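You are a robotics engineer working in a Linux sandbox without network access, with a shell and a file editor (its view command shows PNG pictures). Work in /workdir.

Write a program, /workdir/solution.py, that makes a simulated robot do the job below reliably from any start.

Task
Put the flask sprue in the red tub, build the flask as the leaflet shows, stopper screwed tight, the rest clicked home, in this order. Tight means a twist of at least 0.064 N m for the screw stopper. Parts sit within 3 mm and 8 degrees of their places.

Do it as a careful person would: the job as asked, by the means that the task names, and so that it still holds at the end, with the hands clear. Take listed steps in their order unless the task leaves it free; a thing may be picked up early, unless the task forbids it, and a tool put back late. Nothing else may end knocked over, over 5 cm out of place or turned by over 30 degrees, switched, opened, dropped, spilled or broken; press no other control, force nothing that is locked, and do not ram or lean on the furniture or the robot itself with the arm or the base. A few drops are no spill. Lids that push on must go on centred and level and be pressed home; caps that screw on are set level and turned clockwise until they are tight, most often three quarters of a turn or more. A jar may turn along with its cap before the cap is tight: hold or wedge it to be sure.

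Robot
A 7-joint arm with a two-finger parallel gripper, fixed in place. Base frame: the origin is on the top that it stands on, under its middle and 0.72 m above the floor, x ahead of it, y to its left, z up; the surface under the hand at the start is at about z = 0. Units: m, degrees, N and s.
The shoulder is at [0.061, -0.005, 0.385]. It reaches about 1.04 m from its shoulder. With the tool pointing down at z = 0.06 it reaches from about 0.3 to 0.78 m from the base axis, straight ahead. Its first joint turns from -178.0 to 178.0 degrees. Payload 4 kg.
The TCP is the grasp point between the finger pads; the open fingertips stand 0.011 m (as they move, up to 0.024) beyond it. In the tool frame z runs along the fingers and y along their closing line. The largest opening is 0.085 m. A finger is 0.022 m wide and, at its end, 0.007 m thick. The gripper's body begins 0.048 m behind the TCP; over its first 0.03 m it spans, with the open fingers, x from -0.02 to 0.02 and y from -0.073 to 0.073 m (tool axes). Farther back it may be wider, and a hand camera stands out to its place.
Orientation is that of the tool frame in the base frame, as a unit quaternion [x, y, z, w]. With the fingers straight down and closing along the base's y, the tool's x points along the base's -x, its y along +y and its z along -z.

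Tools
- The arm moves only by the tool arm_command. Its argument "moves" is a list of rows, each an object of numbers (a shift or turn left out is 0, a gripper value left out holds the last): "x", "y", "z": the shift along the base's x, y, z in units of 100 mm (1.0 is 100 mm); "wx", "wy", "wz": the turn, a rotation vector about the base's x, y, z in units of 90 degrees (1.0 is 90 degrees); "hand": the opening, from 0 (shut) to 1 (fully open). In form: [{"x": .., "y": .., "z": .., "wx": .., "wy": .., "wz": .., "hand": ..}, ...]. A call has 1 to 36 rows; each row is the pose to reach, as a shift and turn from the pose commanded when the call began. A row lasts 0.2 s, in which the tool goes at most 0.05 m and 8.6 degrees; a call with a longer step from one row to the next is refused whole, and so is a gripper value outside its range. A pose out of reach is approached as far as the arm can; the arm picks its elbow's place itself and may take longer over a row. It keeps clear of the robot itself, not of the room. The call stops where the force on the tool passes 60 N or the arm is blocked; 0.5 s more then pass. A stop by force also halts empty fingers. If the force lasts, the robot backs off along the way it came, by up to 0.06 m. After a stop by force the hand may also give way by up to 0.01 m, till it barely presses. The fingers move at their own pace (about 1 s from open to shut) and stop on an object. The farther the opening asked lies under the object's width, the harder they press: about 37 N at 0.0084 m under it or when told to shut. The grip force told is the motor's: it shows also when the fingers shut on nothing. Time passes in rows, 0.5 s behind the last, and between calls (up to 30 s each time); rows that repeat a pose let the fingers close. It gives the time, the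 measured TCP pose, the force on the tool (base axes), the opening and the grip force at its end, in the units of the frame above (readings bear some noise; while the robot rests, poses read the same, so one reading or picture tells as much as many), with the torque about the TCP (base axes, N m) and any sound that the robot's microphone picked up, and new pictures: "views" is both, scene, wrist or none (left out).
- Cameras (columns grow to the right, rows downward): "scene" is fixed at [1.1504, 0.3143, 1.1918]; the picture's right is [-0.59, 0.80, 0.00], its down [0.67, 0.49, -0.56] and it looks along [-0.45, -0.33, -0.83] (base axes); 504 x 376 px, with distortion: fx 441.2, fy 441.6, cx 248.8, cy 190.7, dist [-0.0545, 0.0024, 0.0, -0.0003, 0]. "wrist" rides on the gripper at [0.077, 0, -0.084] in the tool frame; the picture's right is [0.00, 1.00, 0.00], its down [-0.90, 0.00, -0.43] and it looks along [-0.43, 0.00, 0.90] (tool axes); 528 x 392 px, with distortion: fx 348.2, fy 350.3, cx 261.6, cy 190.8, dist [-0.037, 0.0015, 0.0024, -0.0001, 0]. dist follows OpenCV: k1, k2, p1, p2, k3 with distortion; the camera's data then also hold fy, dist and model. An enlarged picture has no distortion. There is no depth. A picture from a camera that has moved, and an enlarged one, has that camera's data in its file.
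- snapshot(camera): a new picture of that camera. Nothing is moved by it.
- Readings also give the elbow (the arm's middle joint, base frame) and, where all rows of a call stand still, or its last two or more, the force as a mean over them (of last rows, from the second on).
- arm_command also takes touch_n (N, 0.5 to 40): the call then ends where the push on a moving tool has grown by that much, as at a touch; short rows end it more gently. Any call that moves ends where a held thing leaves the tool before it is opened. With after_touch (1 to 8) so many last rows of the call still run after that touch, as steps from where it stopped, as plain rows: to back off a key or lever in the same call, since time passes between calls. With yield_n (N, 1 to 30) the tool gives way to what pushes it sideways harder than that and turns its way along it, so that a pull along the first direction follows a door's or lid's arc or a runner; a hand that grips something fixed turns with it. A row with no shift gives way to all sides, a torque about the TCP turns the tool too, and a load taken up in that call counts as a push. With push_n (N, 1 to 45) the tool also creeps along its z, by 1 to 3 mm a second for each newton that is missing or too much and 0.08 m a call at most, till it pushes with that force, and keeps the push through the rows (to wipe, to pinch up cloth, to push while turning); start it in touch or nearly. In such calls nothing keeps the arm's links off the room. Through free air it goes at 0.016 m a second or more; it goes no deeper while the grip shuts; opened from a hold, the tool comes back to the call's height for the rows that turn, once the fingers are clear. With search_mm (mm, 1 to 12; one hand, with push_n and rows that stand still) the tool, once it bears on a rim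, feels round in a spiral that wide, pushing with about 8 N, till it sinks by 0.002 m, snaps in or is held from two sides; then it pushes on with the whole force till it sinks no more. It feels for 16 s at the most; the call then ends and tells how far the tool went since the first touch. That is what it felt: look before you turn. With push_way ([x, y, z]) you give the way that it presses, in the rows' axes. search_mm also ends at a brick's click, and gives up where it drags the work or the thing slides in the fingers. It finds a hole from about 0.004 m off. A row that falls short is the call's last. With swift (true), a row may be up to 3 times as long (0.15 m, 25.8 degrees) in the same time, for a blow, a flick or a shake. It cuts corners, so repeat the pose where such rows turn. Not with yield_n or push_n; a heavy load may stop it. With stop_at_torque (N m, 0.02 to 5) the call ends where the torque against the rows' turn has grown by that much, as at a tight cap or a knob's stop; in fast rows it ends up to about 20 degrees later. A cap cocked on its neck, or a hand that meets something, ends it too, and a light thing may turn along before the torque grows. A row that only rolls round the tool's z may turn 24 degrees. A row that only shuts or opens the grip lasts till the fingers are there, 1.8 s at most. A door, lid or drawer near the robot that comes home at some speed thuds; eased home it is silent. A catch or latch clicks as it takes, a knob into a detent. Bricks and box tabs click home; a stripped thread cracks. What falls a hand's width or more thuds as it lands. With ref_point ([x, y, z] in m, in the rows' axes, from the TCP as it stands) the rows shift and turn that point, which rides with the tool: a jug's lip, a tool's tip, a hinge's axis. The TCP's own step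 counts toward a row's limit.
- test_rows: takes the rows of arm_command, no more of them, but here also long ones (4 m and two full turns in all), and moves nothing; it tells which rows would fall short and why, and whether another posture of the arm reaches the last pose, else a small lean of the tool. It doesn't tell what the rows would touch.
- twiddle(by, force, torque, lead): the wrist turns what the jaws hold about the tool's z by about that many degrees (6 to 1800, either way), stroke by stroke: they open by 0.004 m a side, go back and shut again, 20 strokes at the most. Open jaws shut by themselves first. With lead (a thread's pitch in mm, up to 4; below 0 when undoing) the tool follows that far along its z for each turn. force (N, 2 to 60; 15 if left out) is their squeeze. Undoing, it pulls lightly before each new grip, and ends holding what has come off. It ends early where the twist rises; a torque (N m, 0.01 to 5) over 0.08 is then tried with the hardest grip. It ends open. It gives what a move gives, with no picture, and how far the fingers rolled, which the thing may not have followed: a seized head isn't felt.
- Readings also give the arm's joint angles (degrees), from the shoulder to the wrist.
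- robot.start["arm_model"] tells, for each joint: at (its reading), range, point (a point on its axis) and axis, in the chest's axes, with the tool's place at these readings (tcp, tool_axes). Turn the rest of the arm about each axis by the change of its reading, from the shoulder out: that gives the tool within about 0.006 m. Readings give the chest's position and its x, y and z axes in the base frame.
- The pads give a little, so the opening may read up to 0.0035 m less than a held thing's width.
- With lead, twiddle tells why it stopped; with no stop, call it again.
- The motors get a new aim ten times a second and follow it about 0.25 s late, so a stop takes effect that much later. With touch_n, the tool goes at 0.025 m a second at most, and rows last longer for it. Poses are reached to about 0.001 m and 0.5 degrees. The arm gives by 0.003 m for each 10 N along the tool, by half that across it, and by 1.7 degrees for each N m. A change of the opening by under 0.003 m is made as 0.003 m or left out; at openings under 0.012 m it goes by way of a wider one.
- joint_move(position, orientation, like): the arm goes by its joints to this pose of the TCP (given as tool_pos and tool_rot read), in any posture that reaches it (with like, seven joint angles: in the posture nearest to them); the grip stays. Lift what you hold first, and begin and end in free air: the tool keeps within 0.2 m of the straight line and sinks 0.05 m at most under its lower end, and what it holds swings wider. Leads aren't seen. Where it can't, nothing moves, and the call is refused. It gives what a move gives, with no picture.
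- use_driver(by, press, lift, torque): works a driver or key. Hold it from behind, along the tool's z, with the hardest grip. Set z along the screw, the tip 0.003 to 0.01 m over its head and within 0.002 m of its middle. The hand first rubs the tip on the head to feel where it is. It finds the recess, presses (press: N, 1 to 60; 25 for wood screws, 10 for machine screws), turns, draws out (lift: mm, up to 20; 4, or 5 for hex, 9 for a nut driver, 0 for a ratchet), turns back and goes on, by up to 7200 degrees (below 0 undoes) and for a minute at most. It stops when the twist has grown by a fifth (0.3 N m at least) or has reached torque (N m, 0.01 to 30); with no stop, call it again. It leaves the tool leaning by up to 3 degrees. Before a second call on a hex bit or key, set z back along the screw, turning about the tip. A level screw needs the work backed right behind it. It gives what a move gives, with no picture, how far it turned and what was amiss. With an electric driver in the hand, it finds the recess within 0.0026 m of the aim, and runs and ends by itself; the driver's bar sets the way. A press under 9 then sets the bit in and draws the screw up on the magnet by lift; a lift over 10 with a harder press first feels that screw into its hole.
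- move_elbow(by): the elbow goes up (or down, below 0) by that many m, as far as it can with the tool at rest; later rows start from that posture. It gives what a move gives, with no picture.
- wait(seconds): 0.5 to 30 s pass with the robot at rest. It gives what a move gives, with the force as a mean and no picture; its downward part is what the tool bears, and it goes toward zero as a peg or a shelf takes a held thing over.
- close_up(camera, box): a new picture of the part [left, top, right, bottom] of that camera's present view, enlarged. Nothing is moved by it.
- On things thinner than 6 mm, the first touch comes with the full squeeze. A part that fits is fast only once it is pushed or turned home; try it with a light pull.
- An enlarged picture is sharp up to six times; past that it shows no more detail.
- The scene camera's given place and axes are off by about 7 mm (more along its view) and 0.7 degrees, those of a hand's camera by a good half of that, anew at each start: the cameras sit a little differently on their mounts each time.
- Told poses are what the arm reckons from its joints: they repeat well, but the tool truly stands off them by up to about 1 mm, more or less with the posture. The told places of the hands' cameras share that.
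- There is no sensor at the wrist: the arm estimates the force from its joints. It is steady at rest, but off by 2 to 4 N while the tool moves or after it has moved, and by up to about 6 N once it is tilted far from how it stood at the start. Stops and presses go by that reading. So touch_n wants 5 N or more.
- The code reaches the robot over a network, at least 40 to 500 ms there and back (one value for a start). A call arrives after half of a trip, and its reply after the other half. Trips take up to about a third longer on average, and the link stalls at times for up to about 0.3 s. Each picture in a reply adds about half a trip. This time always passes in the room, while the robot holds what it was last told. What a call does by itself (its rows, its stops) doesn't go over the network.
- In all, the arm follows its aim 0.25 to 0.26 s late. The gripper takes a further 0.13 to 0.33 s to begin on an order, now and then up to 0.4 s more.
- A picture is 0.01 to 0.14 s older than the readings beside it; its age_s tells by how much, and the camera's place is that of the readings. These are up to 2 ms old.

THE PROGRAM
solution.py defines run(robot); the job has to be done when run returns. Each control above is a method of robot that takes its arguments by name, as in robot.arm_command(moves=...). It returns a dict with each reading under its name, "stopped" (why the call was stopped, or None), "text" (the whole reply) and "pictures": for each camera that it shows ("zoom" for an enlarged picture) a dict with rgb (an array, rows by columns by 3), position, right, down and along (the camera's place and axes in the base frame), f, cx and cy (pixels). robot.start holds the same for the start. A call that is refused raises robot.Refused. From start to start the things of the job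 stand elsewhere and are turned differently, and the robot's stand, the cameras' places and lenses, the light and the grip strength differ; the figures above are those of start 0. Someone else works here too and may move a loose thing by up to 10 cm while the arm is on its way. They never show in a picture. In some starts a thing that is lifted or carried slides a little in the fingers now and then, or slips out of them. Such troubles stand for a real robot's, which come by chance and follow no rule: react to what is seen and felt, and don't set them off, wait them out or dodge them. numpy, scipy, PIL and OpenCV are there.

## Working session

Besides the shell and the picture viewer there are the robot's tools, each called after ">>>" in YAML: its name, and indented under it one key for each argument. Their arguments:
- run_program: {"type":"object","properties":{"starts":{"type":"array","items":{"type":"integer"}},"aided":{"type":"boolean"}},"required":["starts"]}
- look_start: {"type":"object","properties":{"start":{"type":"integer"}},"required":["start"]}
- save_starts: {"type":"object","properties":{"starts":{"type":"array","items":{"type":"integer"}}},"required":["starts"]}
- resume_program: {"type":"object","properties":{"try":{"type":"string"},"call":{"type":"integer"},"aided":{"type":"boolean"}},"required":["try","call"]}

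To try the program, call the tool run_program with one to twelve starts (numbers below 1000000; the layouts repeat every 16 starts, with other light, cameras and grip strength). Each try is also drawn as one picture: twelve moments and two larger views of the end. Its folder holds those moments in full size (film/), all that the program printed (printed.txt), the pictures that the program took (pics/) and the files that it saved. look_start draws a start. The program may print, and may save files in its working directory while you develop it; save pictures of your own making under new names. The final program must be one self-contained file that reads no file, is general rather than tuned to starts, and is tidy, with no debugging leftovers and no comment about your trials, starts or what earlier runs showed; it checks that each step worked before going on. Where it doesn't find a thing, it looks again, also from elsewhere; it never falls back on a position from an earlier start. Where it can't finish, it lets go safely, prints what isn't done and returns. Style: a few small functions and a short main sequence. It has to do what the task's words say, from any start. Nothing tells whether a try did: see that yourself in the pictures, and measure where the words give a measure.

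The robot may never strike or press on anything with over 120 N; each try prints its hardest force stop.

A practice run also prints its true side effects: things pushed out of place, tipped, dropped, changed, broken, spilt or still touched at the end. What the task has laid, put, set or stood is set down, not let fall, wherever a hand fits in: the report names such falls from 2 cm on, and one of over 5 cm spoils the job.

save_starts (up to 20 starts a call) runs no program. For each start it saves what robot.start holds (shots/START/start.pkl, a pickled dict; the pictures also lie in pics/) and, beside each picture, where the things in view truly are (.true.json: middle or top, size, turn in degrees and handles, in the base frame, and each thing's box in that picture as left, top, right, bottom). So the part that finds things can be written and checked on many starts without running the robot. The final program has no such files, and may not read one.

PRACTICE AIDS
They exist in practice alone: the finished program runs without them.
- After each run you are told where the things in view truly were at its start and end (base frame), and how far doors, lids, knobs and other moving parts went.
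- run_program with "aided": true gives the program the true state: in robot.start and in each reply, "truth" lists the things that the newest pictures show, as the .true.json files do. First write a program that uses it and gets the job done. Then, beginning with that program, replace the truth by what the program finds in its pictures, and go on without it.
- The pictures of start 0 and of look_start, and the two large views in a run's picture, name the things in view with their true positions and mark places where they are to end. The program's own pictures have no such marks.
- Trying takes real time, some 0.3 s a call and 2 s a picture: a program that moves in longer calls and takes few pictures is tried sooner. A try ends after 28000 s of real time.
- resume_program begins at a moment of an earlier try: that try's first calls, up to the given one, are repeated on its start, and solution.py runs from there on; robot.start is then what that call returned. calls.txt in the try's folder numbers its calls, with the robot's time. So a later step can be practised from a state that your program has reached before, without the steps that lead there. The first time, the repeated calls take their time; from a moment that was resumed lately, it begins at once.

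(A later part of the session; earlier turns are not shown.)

```bash
cd /workdir && cat src/40_see.py src/45_find.py
```

```text
# ---------------------------------------------------------------- pictures

CELL = 0.002
WOOD = np.array([4.9, 0.18, -0.25])


class View:
    """A picture with its camera, whose mount is corrected by what the arm has measured."""

    def __init__(self, picture, arm=None):
        self.picture, self.rgb, self.known = picture, picture["rgb"].astype(np.float32), {}
        self.tones = tones(cv2.GaussianBlur(self.rgb, (0, 0), 0.7))
        wooden = (np.abs(self.tones - WOOD) < [0.6, 0.09, 0.12]).all(axis=2)
        self.tones -= np.median(self.tones[wooden], axis=0) if wooden.mean() > 0.05 else WOOD
        self.remount(arm.mount if arm else np.zeros(6))
        self.free = np.ones(self.rgb.shape[:2], np.float32)
        for block in finger_blocks(arm.opening) if arm else ():
            corners = self.project(arm.position + block @ arm.axes.T)
            cv2.fillConvexPoly(self.free, cv2.convexHull(corners.astype(np.int32)), 0.0)

    def remount(self, mount):
        told = Rotation.from_matrix(np.column_stack([self.picture[key] for key in ("right", "down", "along")]))
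        self.origin = self.picture["position"] + told.apply(mount[:3])
        self.axes = (told * Rotation.from_rotvec(mount[3:])).as_matrix()
        return self

    def project(self, points):
        seen = (points - self.origin) @ self.axes
        return seen[..., :2] / np.maximum(seen[..., 2:], 0.01) * self.picture["f"] + [self.picture["cx"], self.picture["cy"]]

    def on_level(self, pixels, height):
        rays = (pixels - [self.picture["cx"], self.picture["cy"]]) / self.picture["f"] @ self.axes[:, :2].T + self.axes[:, 2]
        return self.origin + rays * (height - self.origin[2]) / rays[..., 2:]

    def likeness(self, colour):
        """For each pixel, from 0 to 1, how well it has this colour."""
        if colour not in self.known:
            low, high = np.float32(COLOURS[colour]).T
            off = np.maximum(np.maximum(low - self.tones, self.tones - high), 0) / np.float32([0.25, 0.05, 0.06])
            self.known[colour] = np.exp(-(off * off).sum(axis=2)) * self.free
        return self.known[colour]

    def sample(self, image, points):
        """The image's values at a two-dimensional array of points; zero outside the picture."""
        return cv2.remap(image, self.project(points).astype(np.float32), None, cv2.INTER_LINEAR)


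def finger_blocks(opening):
    """The corners, in the tool frame, of blocks that cover the pads and their links."""
    half, tip = opening / 2, fingertip(opening)
    pad = [(0.011, half - 0.001, half + 0.009, tip), (0.012, half - 0.001, half + 0.0145, tip - 0.006),
           (0.012, half - 0.001, half + 0.0145, tip - 0.04)]
    link = [(0.012, half + 0.006, half + 0.018, tip - 0.018), (0.018, half + 0.004, half + 0.034, tip - 0.042),
            (0.02, 0.008, half + 0.04, -0.06)]
    return [np.array([(x * deep, side * y, z) for deep, *ys, z in block for y in ys for x in (-1, 1)])
            for block in (pad, link) for side in (-1, 1)]


def tones(rgb):
    """Brightness, redness and blueness, as logarithms."""
    red, green, blue = np.moveaxis(np.log(rgb + 8.0), -1, 0)
    return np.stack([green, red - green, blue - green], axis=-1)


def level_grid(low, high, height=0.0, cell=CELL):
    x, y = np.meshgrid(np.arange(low[0], high[0], cell), np.arange(low[1], high[1], cell))
    return np.stack([x, y, np.full_like(x, height)], axis=-1)


def inside(polygon, point):
    return cv2.pointPolygonTest(polygon, (float(point[0]), float(point[1])), True)


def find_table(views):
    """The outline of the wooden top at which the first view looks, as far as the views show it."""
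    aim = views[0].on_level(np.array([views[0].picture["cx"], views[0].picture["cy"]]), 0.0)
    grid = level_grid(aim - 1.0, aim + 1.0, cell=0.006)
    wood = np.max([view.sample(view.likeness("wood") * (view.tones[..., 0] > -0.35), grid) for view in views], axis=0)
    patches = cv2.connectedComponents(cv2.morphologyEx(np.uint8(wood > 0.8), cv2.MORPH_OPEN, np.ones((5, 5))))[1]
    large = np.flatnonzero(np.bincount(patches[(np.linalg.norm(grid - aim, axis=2) < 0.4) & (patches > 0)]) > 600)
    return cv2.convexHull(grid[np.isin(patches, large)][:, :2].astype(np.float32))


def next_station(table, views):
    """The pose high over the table that shows the most of what these views show least."""
    cells = np.array([cell for cell in level_grid((-1, -1), (1, 1), cell=0.04).reshape(-1, 3)
                      if inside(table, cell) > -0.04 and 0.15 < np.linalg.norm(cell) < 1.05])

    def shows(origin, axes):
        seen = (cells - origin) @ axes
        across, down = np.abs(seen[:, 0] / seen[:, 2]), seen[:, 1] / seen[:, 2]
        return (across < 0.65) & (down > -0.5) & (down < np.where(across < 0.3, 0.5, 0.12))

    wanted = 0.25 ** sum(shows(view.origin, view.axes).astype(int) for view in views) * np.ones(len(cells))
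    poses = [(SHOULDER * [1, 1, 0] + out * heading(swing) + 0.42 * UP, attitude(swing, lean))
             for out, lean in ((0.29, 0), (0.39, 15), (0.5, 20), (0.61, 20), (0.72, 25)) for swing in range(-150, 151, 6)]
    poses = [(at, axes) for at, axes in poses if room(at, axes, 0.085, np.array(STAND)) > 0.035
             and min(inside(table, at + axes @ [0.09, side, -0.09]) for side in (-0.08, 0.08)) > 0.02
             and all(np.linalg.norm(at + axes @ CAMERA_AT - view.origin) > 0.07 for view in views)]
    return max(poses, key=lambda pose: wanted @ shows(pose[0] + pose[1] @ CAMERA_AT, pose[1] @ CAMERA_AXES))


# ---------------------------------------------------------------- fitting outlines

def outline(section, eye):
    """The visible creases and limbs of a turned part, as points and tangents in its own frame."""
    points, tangents, sides = [], [], np.roll(section, -1, axis=0) - section
    for (r, z), before, (wider, higher) in zip(section, np.roll(sides, 1, axis=0), sides):
        outs = np.array([heading(angle) for angle in np.linspace(0, 360, int(3000 * r), endpoint=False)]).reshape(-1, 3)
        facing = [up * (outs @ eye - r) - out * (eye[2] - z) for out, up in (before, (wider, higher))]
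        outs = outs[(facing[0] * facing[1] < 0) | (abs(wrap(bearing((wider, higher)) - bearing(before))) > 25)]
        points += list(r * outs + z * UP)
        tangents += list(np.cross(UP, outs))
        cosine = (r + wider / higher * (eye[2] - z)) / (np.hypot(*eye[:2]) + 1e-6) if r > 0 and higher > 0 else 1.0
        for side in (-1, 1) if abs(cosine) < 1 else ():
            out = heading(bearing(eye) + side * np.degrees(np.arccos(cosine)))
            for up in np.arange(0.001, higher, 0.002):
                points.append((r + wider / higher * up) * out + (z + up) * UP)
                tangents.append(UP + wider / higher * out)
    points, solid = np.array(points), np.zeros((1100, 300), np.uint8)
    solid = cv2.erode(cv2.fillPoly(solid, [np.int32(section * 5000 + [0, 5])], 1), np.ones((3, 3)))
    sight = (eye - points) / np.linalg.norm(eye - points, axis=1, keepdims=True)
    rays = points[:, None] + sight[:, None] * np.linspace(0.022, 0.46, 120)[:, None] ** 2
    places = np.stack([np.hypot(rays[..., 0], rays[..., 1]), rays[..., 2] + 0.001], axis=-1) * 5000
    seen = ~cv2.remap(solid, places.astype(np.float32), None, cv2.INTER_NEAREST).any(axis=1)
    return points[seen], np.array(tangents)[seen]


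def edge_scores(view, section, thing, twists, blur):
    """For each small twist (shift, turn) of the thing: how well its outline then lies on edges of the picture."""
    points, tangents = (local @ thing.axes.T for local in outline(section, (view.origin - thing.at) @ thing.axes))
    free = view.sample(view.free, (thing.at + points)[None])[0] > 0.99
    if free.sum() < 0.25 * len(free):
        return np.zeros(len(twists))
    points, tangents = points[free], tangents[free]
    along = view.project(thing.at + points + 1e-4 * tangents) - view.project(thing.at + points)
    u, v = (along / np.linalg.norm(along, axis=1, keepdims=True)).T
    smooth = cv2.GaussianBlur(tones(view.rgb), (0, 0), blur) * np.float32([0.3, 0.45, 0.45]) * blur
    right, down = cv2.Sobel(smooth, -1, 1, 0), cv2.Sobel(smooth, -1, 0, 1)
    tensor = np.dstack([(right * right).sum(2), (right * down).sum(2), (down * down).sum(2)])
    arms = points - thing.axes[:, 2] * section[:, 1].max() / 2
    moved = thing.at + points + twists[:, None, :3] + np.cross(twists[:, None, 3:], arms)
    contrast = np.sqrt(np.abs((view.sample(tensor, moved) * np.c_[v * v, -2 * u * v, u * u]).sum(axis=2)))
    return (contrast / (contrast + 0.12)).mean(axis=1)


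def fit(views, section, thing, freedoms):
    """The pose, within these twists either way, at which the outline fits best, and how well it stands out."""
    pixel = np.linalg.norm(views[0].origin - thing.point(section[:, 1].max())) / views[0].picture["f"]
    freedoms, middle = np.array(freedoms, float), section[:, 1].max() / 2

    def scores(twists, blur):
        return np.mean([edge_scores(view, section, thing, twists, max(1.0, blur / pixel)) for view in views], axis=0)

    for steps, scale in ((7 if len(freedoms) < 3 else 4, 1.0), (3, 0.25), (2, 0.07), (2, 0.02)):
        twists = np.array(list(itertools.product(np.linspace(-scale, scale, 2 * steps + 1), repeat=len(freedoms)))) @ freedoms
        best = twists[np.argmax(scores(twists, 0.5 * np.abs(twists[:, :3]).max() / steps) - 1e-3 * np.linalg.norm(twists, axis=1))]
        thing = twisted(thing, middle, best)
    around = scores(np.array(shifts(*(size * heading(angle) for size in (0.0, 0.004, 0.007) for angle in range(0, 360, 45)))), 0.0003)
    return thing, around[0] - around[8:].mean()


def twisted(thing, height, twist):
    """The thing after a small shift and a small turn about its axis's point at this height."""
    axes = Rotation.from_rotvec(twist[3:]).as_matrix() @ thing.axes
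    return Thing(thing.point(height) + twist[:3] - height * axes[:, 2], axes=axes)


def shifts(*vectors):
    return [np.r_[vector, 0, 0, 0] for vector in vectors]


def turns(*vectors):
    return [np.r_[0, 0, 0, vector] for vector in vectors]


# ---------------------------------------------------------------- finding things

ROUND = np.array([heading(angle) for angle in range(0, 360, 20)])


def square(half):
    return lambda ahead, left: np.maximum(np.abs(ahead), np.abs(left)) - half


def ring(inner, outer):
    return lambda ahead, left: np.maximum(np.hypot(ahead, left) - outer, inner - np.hypot(ahead, left))


def side_view(part):
    """The shape of a part that lies on its side."""
    heights = np.linspace(0, part.height, 40)
    rim = part.section[np.flatnonzero(part.section[:, 1] == 0)[-1]:np.argmax(part.section[:, 1]) + 1]
    radii = np.interp(heights, rim[:, 1], rim[:, 0])
    return lambda ahead, left: np.maximum(np.abs(left) - np.interp(ahead + part.height / 2, heights, radii),
                                          np.abs(ahead) - part.height / 2)


def leaflet_foot(ahead, left):
    """The shape of the strip along the leaflet's lower edge; what lies behind it does not count."""
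    return np.where(ahead > -0.03, np.maximum(ahead, np.abs(left) - 0.21), 1.0)


def matches(views, area, colour, level, shape, reach, yaws=(0.0,), count=1, margin=0.12):
    """The places (score, point, yaw) in the area where this shape, on this level, has the colour and stands out from the table."""
    corners = area.reshape(-1, 2)
    grid = level_grid(corners.min(axis=0) - 0.2, corners.max(axis=0) + 0.2, level)
    weights = [((view.origin[2] - level) / np.linalg.norm(view.origin - grid, axis=2)) ** 8 for view in views]
    shown = sum(weight * view.sample(view.free, grid) for view, weight in zip(views, weights)) + 0.002
    own, wood = (sum(weight * view.sample(view.likeness(name), grid) for view, weight in zip(views, weights)) / shown
                 for name in (colour, "wood"))
    reach, scores = np.ceil(reach / CELL + 6) * CELL, []
    for yaw in yaws:
        local = level_grid((-reach, -reach), (reach + CELL / 2,) * 2) @ turn(UP, yaw)
        outside = shape(local[..., 0], local[..., 1])
        core, rim = (mask / mask.sum() for mask in (outside < -0.0005, (outside > 0.003) & (outside < 0.011)))
        scores.append(cv2.filter2D(own, -1, core - 0.7 * rim) * (0.6 + 0.4 * cv2.filter2D(wood, -1, rim)))
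    best, found = np.max(scores, axis=0), []
    while len(found) < count and best.max() > 0.1:
        cell = np.unravel_index(np.argmax(best), best.shape)
        if inside(area, grid[cell]) > -margin:
            found.append((best[cell], grid[cell] * [1, 1, 0], yaws[np.argmax([score[cell] for score in scores])]))
        best[np.linalg.norm(grid - grid[cell], axis=2) < 0.025] = -1.0
    return found


FITTINGS = {
    "fixture": dict(colour="black", level=0.006, shape=square(0.065), reach=0.093, yaws=range(0, 90, 3)),
    "tub": dict(colour="red", level=0.03, shape=square(0.056), reach=0.08, yaws=range(0, 90, 5)),
    "leaflet": dict(colour="paper", level=0.004, shape=leaflet_foot, reach=0.215, yaws=range(0, 360, 3), margin=-0.03),
}


def find_fittings(views, area, names):
    """The fixture, the tub and the leaflet, as far as the pictures show them."""
    return {name: Thing(at, yaw) for name in names for score, at, yaw in matches(views, area, **FITTINGS[name]) if score > 0.3}


def silhouette_score(views, part, thing):
    """How much more of the part's colour there is inside its silhouette than just round it."""
    skin = thing.at + (part.section[:, None, :1] * ROUND + part.section[:, None, 1:] * UP).reshape(-1, 3) @ thing.axes.T
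    own, shown = np.zeros(3), np.ones(3)
    for view in views:
        hull = cv2.convexHull(np.int32(view.project(skin).round()))
        (left, top), (right, bottom) = np.maximum([hull.min(axis=(0, 1)) - 8, hull.max(axis=(0, 1)) + 8], 0)
        zones = np.zeros_like(view.free[top:bottom, left:right], np.uint8)
        if zones.size:
            cv2.fillConvexPoly(cv2.polylines(zones, [hull - [left, top]], True, 1, 10), hull - [left, top], 2)
            own += np.bincount(zones.ravel(), view.likeness(part.colour)[top:bottom, left:right].ravel(), 3)
            shown += np.bincount(zones.ravel(), view.free[top:bottom, left:right].ravel(), 3)
    return (own / shown) @ [0, -1, 1]


def slide_to_silhouette(views, part, thing):
    """Slide and turn the thing over the table while its silhouette fits better; returns (score, thing)."""
    best = silhouette_score(views, part, thing), thing
    for step in part.radius * np.array([0.5, 0.5, 0.25, 0.25, 0.12, 0.12, 0.06]):
        tries = [twisted(best[1], part.height / 2, sign * twist) for twist in on_table(best[1], step) for sign in (1, -1)]
        best = max([best, *((silhouette_score(views, part, other), other) for other in tries)], key=lambda pair: pair[0])
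    return best


def sightings(views, area, name, count):
    """The likeliest places of a part, by its colour and then by its outline, as (score, thing)."""
    part = PARTS[name]
    widest = part.section[part.section[:, 0] > 0.8 * part.radius]
    outer, level = widest[np.argmax(widest[:, 1])]
    hollow = part.section[:, 0].min() if part.aside else 0.0
    guesses = [(score, Thing(at)) for score, at, _ in
               matches(views, area, part.colour, level, ring(hollow or -1.0, outer), outer, count=count)]
    if name == "shell":
        guesses += [(score, Thing(at + part.radius * UP - part.height / 2 * heading(yaw), yaw, 90.0, 61.0)) for score, at, yaw in
                    matches(views, area, part.colour, part.radius, side_view(part), 0.11, range(0, 360, 5))]
        guesses = [slide_to_silhouette(views, part, thing) for _, thing in guesses]
    found = []
    for score, thing in guesses:
        top = thing.point(part.height)[None, None]
        near = sorted((view for view in views if view.sample(view.free, top)[0, 0] > 0.5),
                      key=lambda view: np.linalg.norm(view.origin - top))[:2]
        if near:
            thing, sharp = max((fit([view], part.section, thing, on_table(thing, 0.008)) for view in near), key=lambda pair: pair[1])
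            found.append((score + 2 * sharp, thing))
    return found


def on_table(thing, by):
    """The freedoms of a thing that rests on a level surface."""
    return shifts([by, 0, 0], [0, by, 0]) + (turns([0, 0, 10 * by]) if thing.lying else [])


def covers(name, thing, point):
    spots = np.array(columns(name, thing))
    return (np.linalg.norm(spots[:, :2] - point[:2], axis=1) < spots[:, 2] - 0.004).any()


def find_parts(views, area, names, things, count=3):
    """The named parts, each at its likeliest place that nothing else takes up."""
    seen = [(score, name, thing) for name in names for score, thing in sightings(views, area, name, count)]
    found = {}
    for score, name, thing in sorted(seen, key=lambda entry: -entry[0]):
        taken = any(covers(other, there, thing.point(0.01)) for other, there in {**things, **found}.items()
                    if other not in names or other in found)
        if score > 0.45 and name not in found and not taken:
            found[name] = thing
    return found


# ---------------------------------------------------------------- calibration

def bolts(x, y, yaw):
    return np.array([[x, y, 0.0093] + 0.0752 * heading(yaw + corner) for corner in (45, 135, 225, 315)])


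def bright_spots(view):
    """The middles of the bright spots that are as large and as round as a bolt's head."""
    grey, scale = cv2.GaussianBlur(view.rgb.min(axis=2), (0, 0), 0.7), view.picture["f"] / view.origin[2]
    window = np.ones((int(0.016 * scale) | 1,) * 2)
    top, ground = cv2.dilate(grey, window), cv2.morphologyEx(grey, cv2.MORPH_OPEN, window)
    _, _, boxes, middles = cv2.connectedComponentsWithStats(np.uint8((grey > (top + ground) / 2) & (top > 1.5 * ground + 10)))
    return [middle for (_, _, wide, high, size), middle in zip(boxes, middles)
            if 25e-6 < size / scale ** 2 < 130e-6 and max(wide, high) < 1.5 * min(wide, high) and size > 0.55 * wide * high]


def calibrate(arm, fixture):
    """Measure the fixture and the camera's mount together, from the four bolts as seen from five poses."""
    seen, swing = [], bearing(fixture.at - SHOULDER)
    for aside, height, yaw in ((0.06, 0.31, -90), (0, 0.2, -90), (0, 0.2, 0), (0, 0.2, 90), (-0.06, 0.31, 90)):
        travel(arm, fixture.at + aside * heading(swing + 90) + height * UP, attitude(swing + yaw), np.array(STAND[:2]))
        view = arm.look(fixture.at, 0.19)
        seen += [(view, number, spot) for spot in bright_spots(view)
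                 for number, bolt in enumerate(bolts(*fixture.at[:2], fixture.yaw))
                 if np.linalg.norm(view.on_level(spot, bolt[2]) - bolt) < 0.02]

    def misses(guess):
        pixels = [view.remount(guess[3:]).project(bolts(*guess[:3])[number]) - spot for view, number, spot in seen]
        return np.r_[np.ravel(pixels), guess[3:6] / 0.013, guess[6:] / 0.023]

    guess = np.r_[fixture.at[:2], fixture.yaw, arm.mount]
    for loss in ("soft_l1", "cauchy"):
        guess = least_squares(misses, guess, x_scale=[1e-3, 1e-3, 0.1] + [1e-3] * 6, loss=loss).x
    if (np.abs(misses(guess)[:-6].reshape(-1, 2)).max(axis=1, initial=0) < 1.5).sum() < 9:
        raise Trouble("the fixture's bolts were not seen")
    arm.mount = guess[3:]
    return Thing(np.r_[guess[:2], 0.0], guess[2])
```

```bash
cd /workdir && cat src/50_handle.py src/60_job.py
```

```text
# ---------------------------------------------------------------- handling parts

class Bench:
    """What is known of the table: where the things are and which parts are built in."""

    def __init__(self, robot):
        self.scene, self.things, self.built, self.table = View(robot.start["pictures"]["scene"]), {}, [], None

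    def loose(self):
        return [name for name in PARTS if name not in self.built]

    def require(self, *names):
        for name in names:
            if name not in self.things:
                raise Trouble(f"the {name} was not found")

    def handle_yaw(self):
        """The leaflet shows the handle towards the fixture's edge that is on the reader's right."""
        edge = self.things["fixture"].yaw
        return edge + 90 * round((self.things["leaflet"].yaw + 90 - edge) / 90)

    def obstacles_for(self, name, but):
        """The obstacles, with the flask as high as it will be when this part's turn comes."""
        flask = Thing(self.things["fixture"].at + 0.014 * UP, self.handle_yaw())
        index = list(PARTS).index(name)
        return np.vstack([obstacles(self.things, but), columns("foot" if index < 3 else "liner" if index < 6 else "shell", flask)])


def survey(arm, bench):
    """Look over the whole table for the loose things, from more places if one is missing."""
    things, views = bench.things, []
    for count in (9, 4, 4):
        for _ in range(count):
            travel(arm, *next_station(find_table([bench.scene] + views), views), obstacles(things), 0.085)
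            views.append(arm.look())
        table = bench.table = find_table([bench.scene] + views)
        if "fixture" not in things:
            things.update({name: calibrate(arm, thing) for name, thing in find_fittings(views, table, ["fixture"]).items()})
        views = [view.remount(arm.mount) for view in views]
        things.update(find_fittings(views, table, ["tub", "leaflet"]))
        for name in bench.loose():
            things.pop(name, None)
        things.update(find_parts(views, table, bench.loose(), things))
        if all(name in things for name in [*FITTINGS, *bench.loose()]):
            break
    bench.require(*FITTINGS)


def look_for(arm, bench, name):
    """Find the part again from well above where it was."""
    spot = bench.things[name].at
    axes = attitude(bearing(spot - SHOULDER) + 90)
    travel(arm, np.r_[spot[:2], 0.2 + PARTS[name].height], axes, obstacles(bench.things), 0.085)
    area = np.float32([spot[:2] + 0.01 * heading(yaw)[:2] for yaw in (0, 120, 240)])
    found = find_parts([arm.look()], area, [name], bench.things)
    if not found:
        raise Trouble(f"the {name} is not where it was")
    bench.things.update(found)


def locate(arm, name, thing, within=0.01):
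    """Where the part is exactly, from a close look at where it should be."""
    part = PARTS[name]
    view = arm.look(thing.point(part.tip), 2 * part.radius + 0.04)
    found, sharp = fit([view], part.section, thing, on_table(thing, within))
    if sharp < part.sharp or np.linalg.norm(found.point(part.tip) - thing.point(part.tip)) > 1.3 * within:
        raise Trouble(f"the {name} is not where it was")
    return found


def check_grip(arm):
    if not arm.gripping() or arm.holding in PARTS and abs(arm.opening - PARTS[arm.holding].width) > 0.005:
        raise Trouble(f"the {arm.holding} is not held")


def pick_up(arm, bench, name, yaw, lean):
    part, things = PARTS[name], bench.things
    above = (0.06 if things[name].lying else max(0.04, part.height - part.tip + 0.015)) * UP
    position, axes = grip_pose(part, things[name], yaw, lean)
    travel(arm, position + above, axes, obstacles(things), part.opening)
    things[name] = locate(arm, name, things[name])
    position, axes = grip_pose(part, things[name], yaw, lean)
    arm.settle(position + above - 0.005 * UP, axes)
    arm.move(position, axes, step=0.005, touch_n=9)
    if arm.position[2] > position[2] + 0.002:
        raise Trouble(f"the fingers met something on their way to the {name}")
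    things[name] = locate(arm, name, things[name], within=0.004)
    arm.move(*grip_pose(part, things[name], yaw, lean))
    arm.grip(max(part.width - (0.009 if part.height > 0.1 else 0.005), 0.0))
    arm.holding, arm.hold = name, things.pop(name).seen_from(arm.position, arm.axes)
    arm.hold.at[1] -= arm.hold.point(part.tip)[1] + part.aside
    arm.rise(0.03, step=0.008)
    check_grip(arm)


def measure_hold(arm):
    """See how the part sits in the fingers now."""
    part, thing = PARTS[arm.holding], arm.hold.carried_to(arm.position, arm.axes)
    view = arm.look(thing.point(part.tip), 2 * part.radius + 0.03)
    (_, unmoved), (found, sharp) = (fit([view], part.section, thing, shifts(*(by * arm.axes.T[::2]))) for by in (0.001, 0.007))
    if sharp > max(part.sharp, 1.4 * unmoved):
        arm.hold = found.seen_from(arm.position, arm.axes)


def underside(arm):
    return arm.hold.carried_to(arm.position, arm.axes).at[2]


def lower(arm, height):
    """Lower the held part until it bears on something, or is a little under this height."""
    arm.rise(min(height - 0.003 - underside(arm), 0.0), step=0.004, touch_n=6)


def let_go(arm, bench):
    name, place = arm.holding, arm.hold.carried_to(arm.position, arm.axes)
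    arm.grip(PARTS[name].opening)
    bench.things[name], arm.holding = Thing(place.at, place.yaw), None
    arm.rise(0.05, step=0.015)


def put_down(arm, bench, place):
    """Stand the held part on the table. One that hangs askew in the fingers meets it early, with its edge."""
    name = arm.holding
    position, axes = carrying(arm.hold, place)
    travel(arm, position + 0.035 * UP, axes, obstacles(bench.things))
    check_grip(arm)
    lower(arm, -0.012)
    if underside(arm) > 0.005 + 0.25 * PARTS[name].radius:
        raise Trouble(f"something is in the way of the {name}")
    let_go(arm, bench)
    bench.things[name] = place
    look_for(arm, bench, name)


def stage(arm, bench, name, spared=()):
    """Stand the part where the hand can take it from straight above; first those that are in the way of that."""
    part, things = PARTS[name], bench.things

    def grips_without(*names):
        return grips(name, things[name], obstacles(things, but=[name, *names]))

    while not grips_without():
        near = {other: np.linalg.norm(things[other].at - things[name].point(part.tip)) for other in bench.loose()
                if other in things and other not in (name, *spared)}
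        near = [other for other in sorted(near, key=near.get) if near[other] < 0.3]
        if not grips_without(*near):
            raise Trouble(f"the hand cannot get at the {name}")
        spared = (*spared, max(near, key=lambda other: len(grips_without(other))))
        stage(arm, bench, spared[-1], (*spared, name))
    blocks = bench.obstacles_for(name, but=[] if spared else [name])
    for _, *grip in grips_without():
        hold = things[name].seen_from(*grip_pose(part, things[name], *grip))
        place = free_place(name, hold, bench.table, blocks, near=[things[name].at, things["fixture"].at])
        if place:
            pick_up(arm, bench, name, *grip)
            return put_down(arm, bench, place)
    raise Trouble(f"there is no free place for the {name}")


def clear_fixture(arm, bench):
    """Move the parts that the hand could not get at beside the finished flask."""
    for index, name in enumerate(bench.loose()):
        if name in bench.things:
            thing, blocks = bench.things[name], bench.obstacles_for(name, but=bench.loose()[:index + 1])
            near = np.linalg.norm(thing.at - bench.things["fixture"].at) < 0.1 + PARTS[name].radius
            if near and PARTS[name].height > 0.04 or not any(grip[0] > 0.6 * ENOUGH for grip in grips(name, thing, blocks)):
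                stage(arm, bench, name)


def fetch(arm, bench, name, *goal):
    """Take the part from straight above, with a grip that also suits the goal, if there is one."""
    for _ in range(3):
        if name == "shell" and not bench.things[name].lying:
            measure_shell(arm, bench, PARTS[name].height)
        free, *grip = best_grip(PARTS[name], [bench.things[name], *goal], obstacles(bench.things, but=[name]))
        if free > 0.6 * ENOUGH and not bench.things[name].lying:
            return pick_up(arm, bench, name, *grip)
        stage(arm, bench, name)
    raise Trouble(f"the hand cannot get at the {name}")


# ---------------------------------------------------------------- the sprue

def look_round(arm, bench, thing, top, size):
    """Two close views of a standing thing from opposite sides, with the open fingers well over its top."""
    views, swing = [], bearing(thing.at - SHOULDER)
    first = 90 if wrap(yaw_and_lean(arm.axes)[0] - swing) > 0 else -90
    for yaw in (first, -first):
        travel(arm, np.r_[thing.at[:2], top + 0.05], attitude(swing + yaw), obstacles(bench.things), 0.085)
        views.append(arm.look(np.r_[thing.at[:2], top], size))
    return views


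def find_handle(views, shell):
    """The yaw at which a narrow bar of the shell's colour stands out from it, and how clearly."""
    yaws = np.arange(0.0, 360.0, 0.5)
    ahead, left = (np.array([heading(yaw + by) for yaw in yaws])[:, None] for by in (0, 90))
    bar = shell.at + 0.134 * UP + ahead * np.linspace(0.056, 0.078, 10)[:, None]
    scores = 0.0
    for view in views:
        colour = np.maximum(view.likeness("mint"), view.likeness("teal"))
        own, *beside = (np.mean([view.sample(colour, bar + by * left).mean(axis=1) for by in offsets], axis=0)
                        for offsets in (np.linspace(-0.007, 0.007, 8), np.linspace(0.008, 0.012, 4), np.linspace(-0.012, -0.008, 4)))
        scores += np.maximum(own - np.maximum(*beside), 0)
    near = np.abs(wrap(yaws - yaws[np.argmax(scores)])) < 8
    return bearing(np.maximum(scores[near] - scores.max() / 2, 0) @ ahead[near, 0]), scores.max()


def measure_shell(arm, bench, top):
    """Find the standing shell's axis and handle."""
    shell = bench.things["shell"]
    views = look_round(arm, bench, shell, top, 0.16)
    shell, sharp = fit(views, PARTS["shell"].section, shell, on_table(shell, 0.012))
    yaw, clear = find_handle(views, shell)
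    if sharp < PARTS["shell"].sharp or clear < 0.2:
        raise Trouble("the shell is not where it was")
    bench.things["shell"] = Thing(shell.at, yaw)


def pry_pose(shell, towards, side):
    """Fingers astride the sprue's post, leaning so that their ends bear on the shell's rim; also that point of the rim."""
    axes = attitude(towards, 25) if side > 0 else attitude(towards + 180, -25)
    rim = shell.point(0.195) + 0.019 * heading(towards)
    return rim - axes @ [0.006 * side, 0.0, 0.0244], axes, rim


def pry_sprue(arm, bench):
    """Grip the sprue by its post and lever it out over the shell's rim."""
    shell, blocks = bench.things["shell"], obstacles(bench.things, but=["shell"])
    towards, side = max(itertools.product(range(0, 360, 15), (1, -1)),
                        key=lambda way: ease(pry_pose(shell, *way)[:2], 0.016, blocks))
    position, axes, rim = pry_pose(shell, towards, side)
    travel(arm, position + 0.07 * UP, axes, obstacles(bench.things), 0.022)
    locate(arm, "shell", shell, within=0.003)
    arm.move(position + 0.008 * UP, axes, step=0.005, touch_n=9)
    locate(arm, "shell", shell, within=0.003)
    arm.move(position + 0.008 * UP, axes)
    arm.rise(-0.02, step=0.002, touch_n=10)
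    if not arm.stopped or abs(arm.position[2] - position[2]) > 0.005:
        raise Trouble("the fingers did not find the shell's rim")
    arm.rise(-0.003, step=0.002)
    arm.grip(0.0)
    if arm.opening < 0.005:
        raise Trouble("the sprue's post is not between the fingers")
    arm.heard.clear()
    lever = turn(np.cross(UP, heading(towards)), 1.5)
    for _ in range(8):
        if not arm.heard:
            arm.move(rim + lever @ (arm.position - rim), lever @ arm.axes, step=0.002)
    if not arm.heard:
        raise Trouble("the sprue did not come loose")
    arm.holding, arm.hold = "sprue", Thing(shell.point(0.1845)).seen_from(arm.position, arm.axes)
    arm.rise(0.03, step=0.005)


def put_in_tub(arm, bench):
    """Set the held sprue down on the floor of the tub."""
    things = bench.things
    for _ in range(3):
        position, axes = max((carrying(arm.hold, Thing(things["tub"].at + 0.004 * UP, yaw)) for yaw in range(0, 360, 15)),
                             key=lambda pose: ease(pose, 0.03, obstacles(things, but=["tub"])))
        travel(arm, position + 0.2 * UP, axes, obstacles(things))
        found = find_fittings([arm.look()], bench.table, ["tub"])
        still = found and np.linalg.norm(found["tub"].at - things["tub"].at) < 0.015
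        things.update(found)
        if still:
            break
    else:
        raise Trouble("the tub is not where it was")
    if arm.opening < 0.005:
        raise Trouble("the sprue is not held")
    arm.follow(climb(position, axes, arm.position[2])[:1:-1])
    arm.move(position + 0.015 * UP, axes, step=0.005, touch_n=8)
    lower(arm, -0.005)
    if underside(arm) > 0.014:
        raise Trouble("the sprue did not reach the tub's floor")
    arm.grip(0.03)
    arm.holding = None
    arm.rise(0.07, step=0.015)


def remove_sprue(arm, bench):
    bench.require("shell")
    if bench.things["shell"].lying:
        stage(arm, bench, "shell")
    measure_shell(arm, bench, 0.248)
    pry_sprue(arm, bench)
    put_in_tub(arm, bench)


# ---------------------------------------------------------------- building

def measure_part(arm, bench, name):
    """Find the part that was just put on the flask; returns how far it stands over its seat."""
    part, thing = PARTS[name], bench.things[name]
    views = look_round(arm, bench, thing, thing.at[2] + part.height, 2 * part.radius + 0.03)
    thing, sharp = fit(views, part.section, thing, shifts(*(0.005 * np.eye(3))))
    if sharp < part.sharp:
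        bench.built.remove(name)
        raise Trouble(f"the {name} is not on the flask")
    bench.things[name] = Thing(thing.at, bench.things[name].yaw)
    return thing.at[2] - part.seat


def push_home(arm, force):
    """Push with this force until a click is heard, or for a few seconds, then ease off."""
    for _ in range(2):
        if not arm.heard:
            arm.push(force, rows=8)
    arm.push(2, rows=5)


def press(arm, bench, name):
    """Press the part down with the fingertips; returns how far it stands over its seat."""
    part, thing = PARTS[name], bench.things[name]
    reach = part.height + fingertip(part.press)
    arm.move(thing.at + (reach + 0.02) * UP, opening=part.press)
    arm.grip(part.press)
    arm.rise(part.seat - 0.002 + reach - arm.position[2], step=0.003, touch_n=6)
    push_home(arm, part.snap or 8)
    high = arm.position[2] - reach - part.seat
    bench.things[name] = Thing(np.r_[thing.at[:2], part.seat + high])
    arm.rise(0.04)
    return high


def set_on(arm, bench, name, place):
    """Lower the held part into the flask, feeling for the way in if it bears on a rim."""
    part = PARTS[name]
    position, axes = carrying(arm.hold, place)
    above = (part.entry + 0.008 - place.at[2]) * UP
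    travel(arm, position + above, axes, obstacles(bench.things))
    check_grip(arm)
    measure_hold(arm)
    position, axes = carrying(arm.hold, place)
    arm.settle(position + above, axes)
    arm.heard.clear()
    for _ in range(4):
        lower(arm, part.release)
        if underside(arm) < part.release + 0.0025:
            return
        arm.push(8, rows=3, search_mm=4)
        arm.push(2, rows=3)
        if underside(arm) > part.release + 0.0025:
            arm.move(np.r_[position[:2], arm.position[2] + 0.002], step=0.002)
    raise Trouble(f"the {name} does not go in")


def put_on(arm, bench, name):
    """Bring the part to the flask and let go of it there."""
    part, things = PARTS[name], bench.things
    bench.require(name)
    base = things["foot" if name == "shell" else bench.built[-1] if bench.built else "fixture"]
    place = Thing(np.r_[base.at[:2], part.release], bench.handle_yaw())
    if name == "shell":
        fetch(arm, bench, name, place)
    else:
        fetch(arm, bench, name)
        place = best_turn(part, arm.hold, place.at, obstacles(things, but=["fixture", *bench.built]))[1]
    set_on(arm, bench, name, place)
    if part.snap and part.release == part.seat:
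        push_home(arm, part.snap)
        if not arm.heard and part.press is None:
            raise Trouble(f"the {name} did not click home")
    let_go(arm, bench)
    bench.built.append(name)


def add_part(arm, bench, name):
    """Put the part on the flask, press it home and see that it is."""
    part = PARTS[name]
    if name not in bench.built:
        put_on(arm, bench, name)
    for _ in range(3):
        if part.press is not None:
            press(arm, bench, name)
        if measure_part(arm, bench, name) < 0.002 + (name == "stopper") * (part.release - part.seat):
            return
    raise Trouble(f"the {name} is not home")


def grip_flask(arm, bench, tip, width, yaw):
    """Grip the flask on its axis, with the fingertips at this height."""
    position = np.r_[bench.things["shell"].at[:2], tip + fingertip(width)]
    axes = attitude(bearing(position - SHOULDER) + yaw)
    travel(arm, position + 0.045 * UP, axes, obstacles(bench.things), width + 0.014)
    arm.settle(position, axes)


def roll(arm, by, **options):
    arm.follow([(arm.position, turn(UP, angle) @ arm.axes) for angle in np.linspace(0, by, int(abs(by) / 2.5) + 2)[1:]], **options)


def tighten(arm, bench):
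    """One stroke on the stopper, under a push that wedges the flask in its nest; true if the twist ended it early."""
    part = PARTS["stopper"]
    grip_flask(arm, bench, part.seat + part.tip, part.width, 40)
    arm.grip(part.width - 0.009)
    arm.push(10, rows=3)
    before = yaw_and_lean(arm.axes)[0]
    roll(arm, -80, push_n=10, push_way=[0, 0, -1], stop_at_torque=0.2)
    stuck = "torque" in (arm.stopped or "") and wrap(before - yaw_and_lean(arm.axes)[0]) < 15
    arm.push(2, rows=3)
    arm.grip(part.opening)
    arm.rise(0.04)
    return stuck


def screw_stopper(arm, bench):
    """Screw the stopper down until it twice withstands far more than the twist asked, or takes the flask along."""
    part, things = PARTS["stopper"], bench.things
    high = things["stopper"].at[2] - part.seat
    if high > 0.002:
        grip_flask(arm, bench, part.release + part.tip, part.width, 60)
        arm.read(arm.robot.twiddle(by=660, force=15, torque=0.075, lead=3))
        arm.rise(0.03)
        things["stopper"] = Thing(np.r_[things["stopper"].at[:2], part.seat])
    measure_shell(arm, bench, part.seat + part.height)
    held = 0
    for _ in range(16):
        before, stuck = things["shell"].yaw, tighten(arm, bench)
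        measure_shell(arm, bench, part.seat + part.height)
        held = held + 1 if stuck or wrap(before - things["shell"].yaw) > 4.0 else 0
        if held == 2:
            break
    if held < 2 or measure_part(arm, bench, "stopper") > 0.002:
        raise Trouble("the stopper is not tight")


def align_handle(arm, bench):
    """Turn the flask in its nest until the handle points as the leaflet shows."""
    for _ in range(4):
        measure_shell(arm, bench, PARTS["stopper"].seat + PARTS["stopper"].height)
        off = wrap(bench.handle_yaw() - bench.things["shell"].yaw)
        if abs(off) < 3.0:
            return
        grip_flask(arm, bench, 0.1945, 0.062, -off / 2)
        arm.grip(0.053)
        roll(arm, off)
        arm.grip(0.076)
        arm.rise(0.05)
    raise Trouble("the handle does not point as the leaflet shows")


def recover(arm, bench):
    """Free the hand without dropping anything and lift it clear."""
    name = arm.holding
    if name in PARTS and arm.gripping():
        arm.rise(0.04)
        place = free_place(name, arm.hold, bench.table, bench.obstacles_for(name, but=[]), [arm.position * [1, 1, 0]])
        if place:
            with contextlib.suppress(Trouble):
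                return put_down(arm, bench, place)
    if arm.holding and arm.gripping():
        lower(arm, -0.012)
    arm.holding = None
    arm.grip(min(arm.opening + 0.008, 0.085))
    arm.rise(0.05)


def attempt(step, arm, bench, *arguments):
    """Do the step; after a mishap, free the hand, look over the table and try again."""
    for left in (3, 2, 1, 0):
        try:
            return step(arm, bench, *arguments)
        except Trouble:
            recover(arm, bench)
            if not left:
                raise
            survey(arm, bench)


def run(robot):
    arm, bench = Arm(robot), Bench(robot)
    survey(arm, bench)
    attempt(remove_sprue, arm, bench)
    for name in PARTS:
        if name == "liner":
            attempt(clear_fixture, arm, bench)
        attempt(add_part, arm, bench, name)
        if name == "stopper":
            attempt(screw_stopper, arm, bench)
            attempt(align_handle, arm, bench)
```

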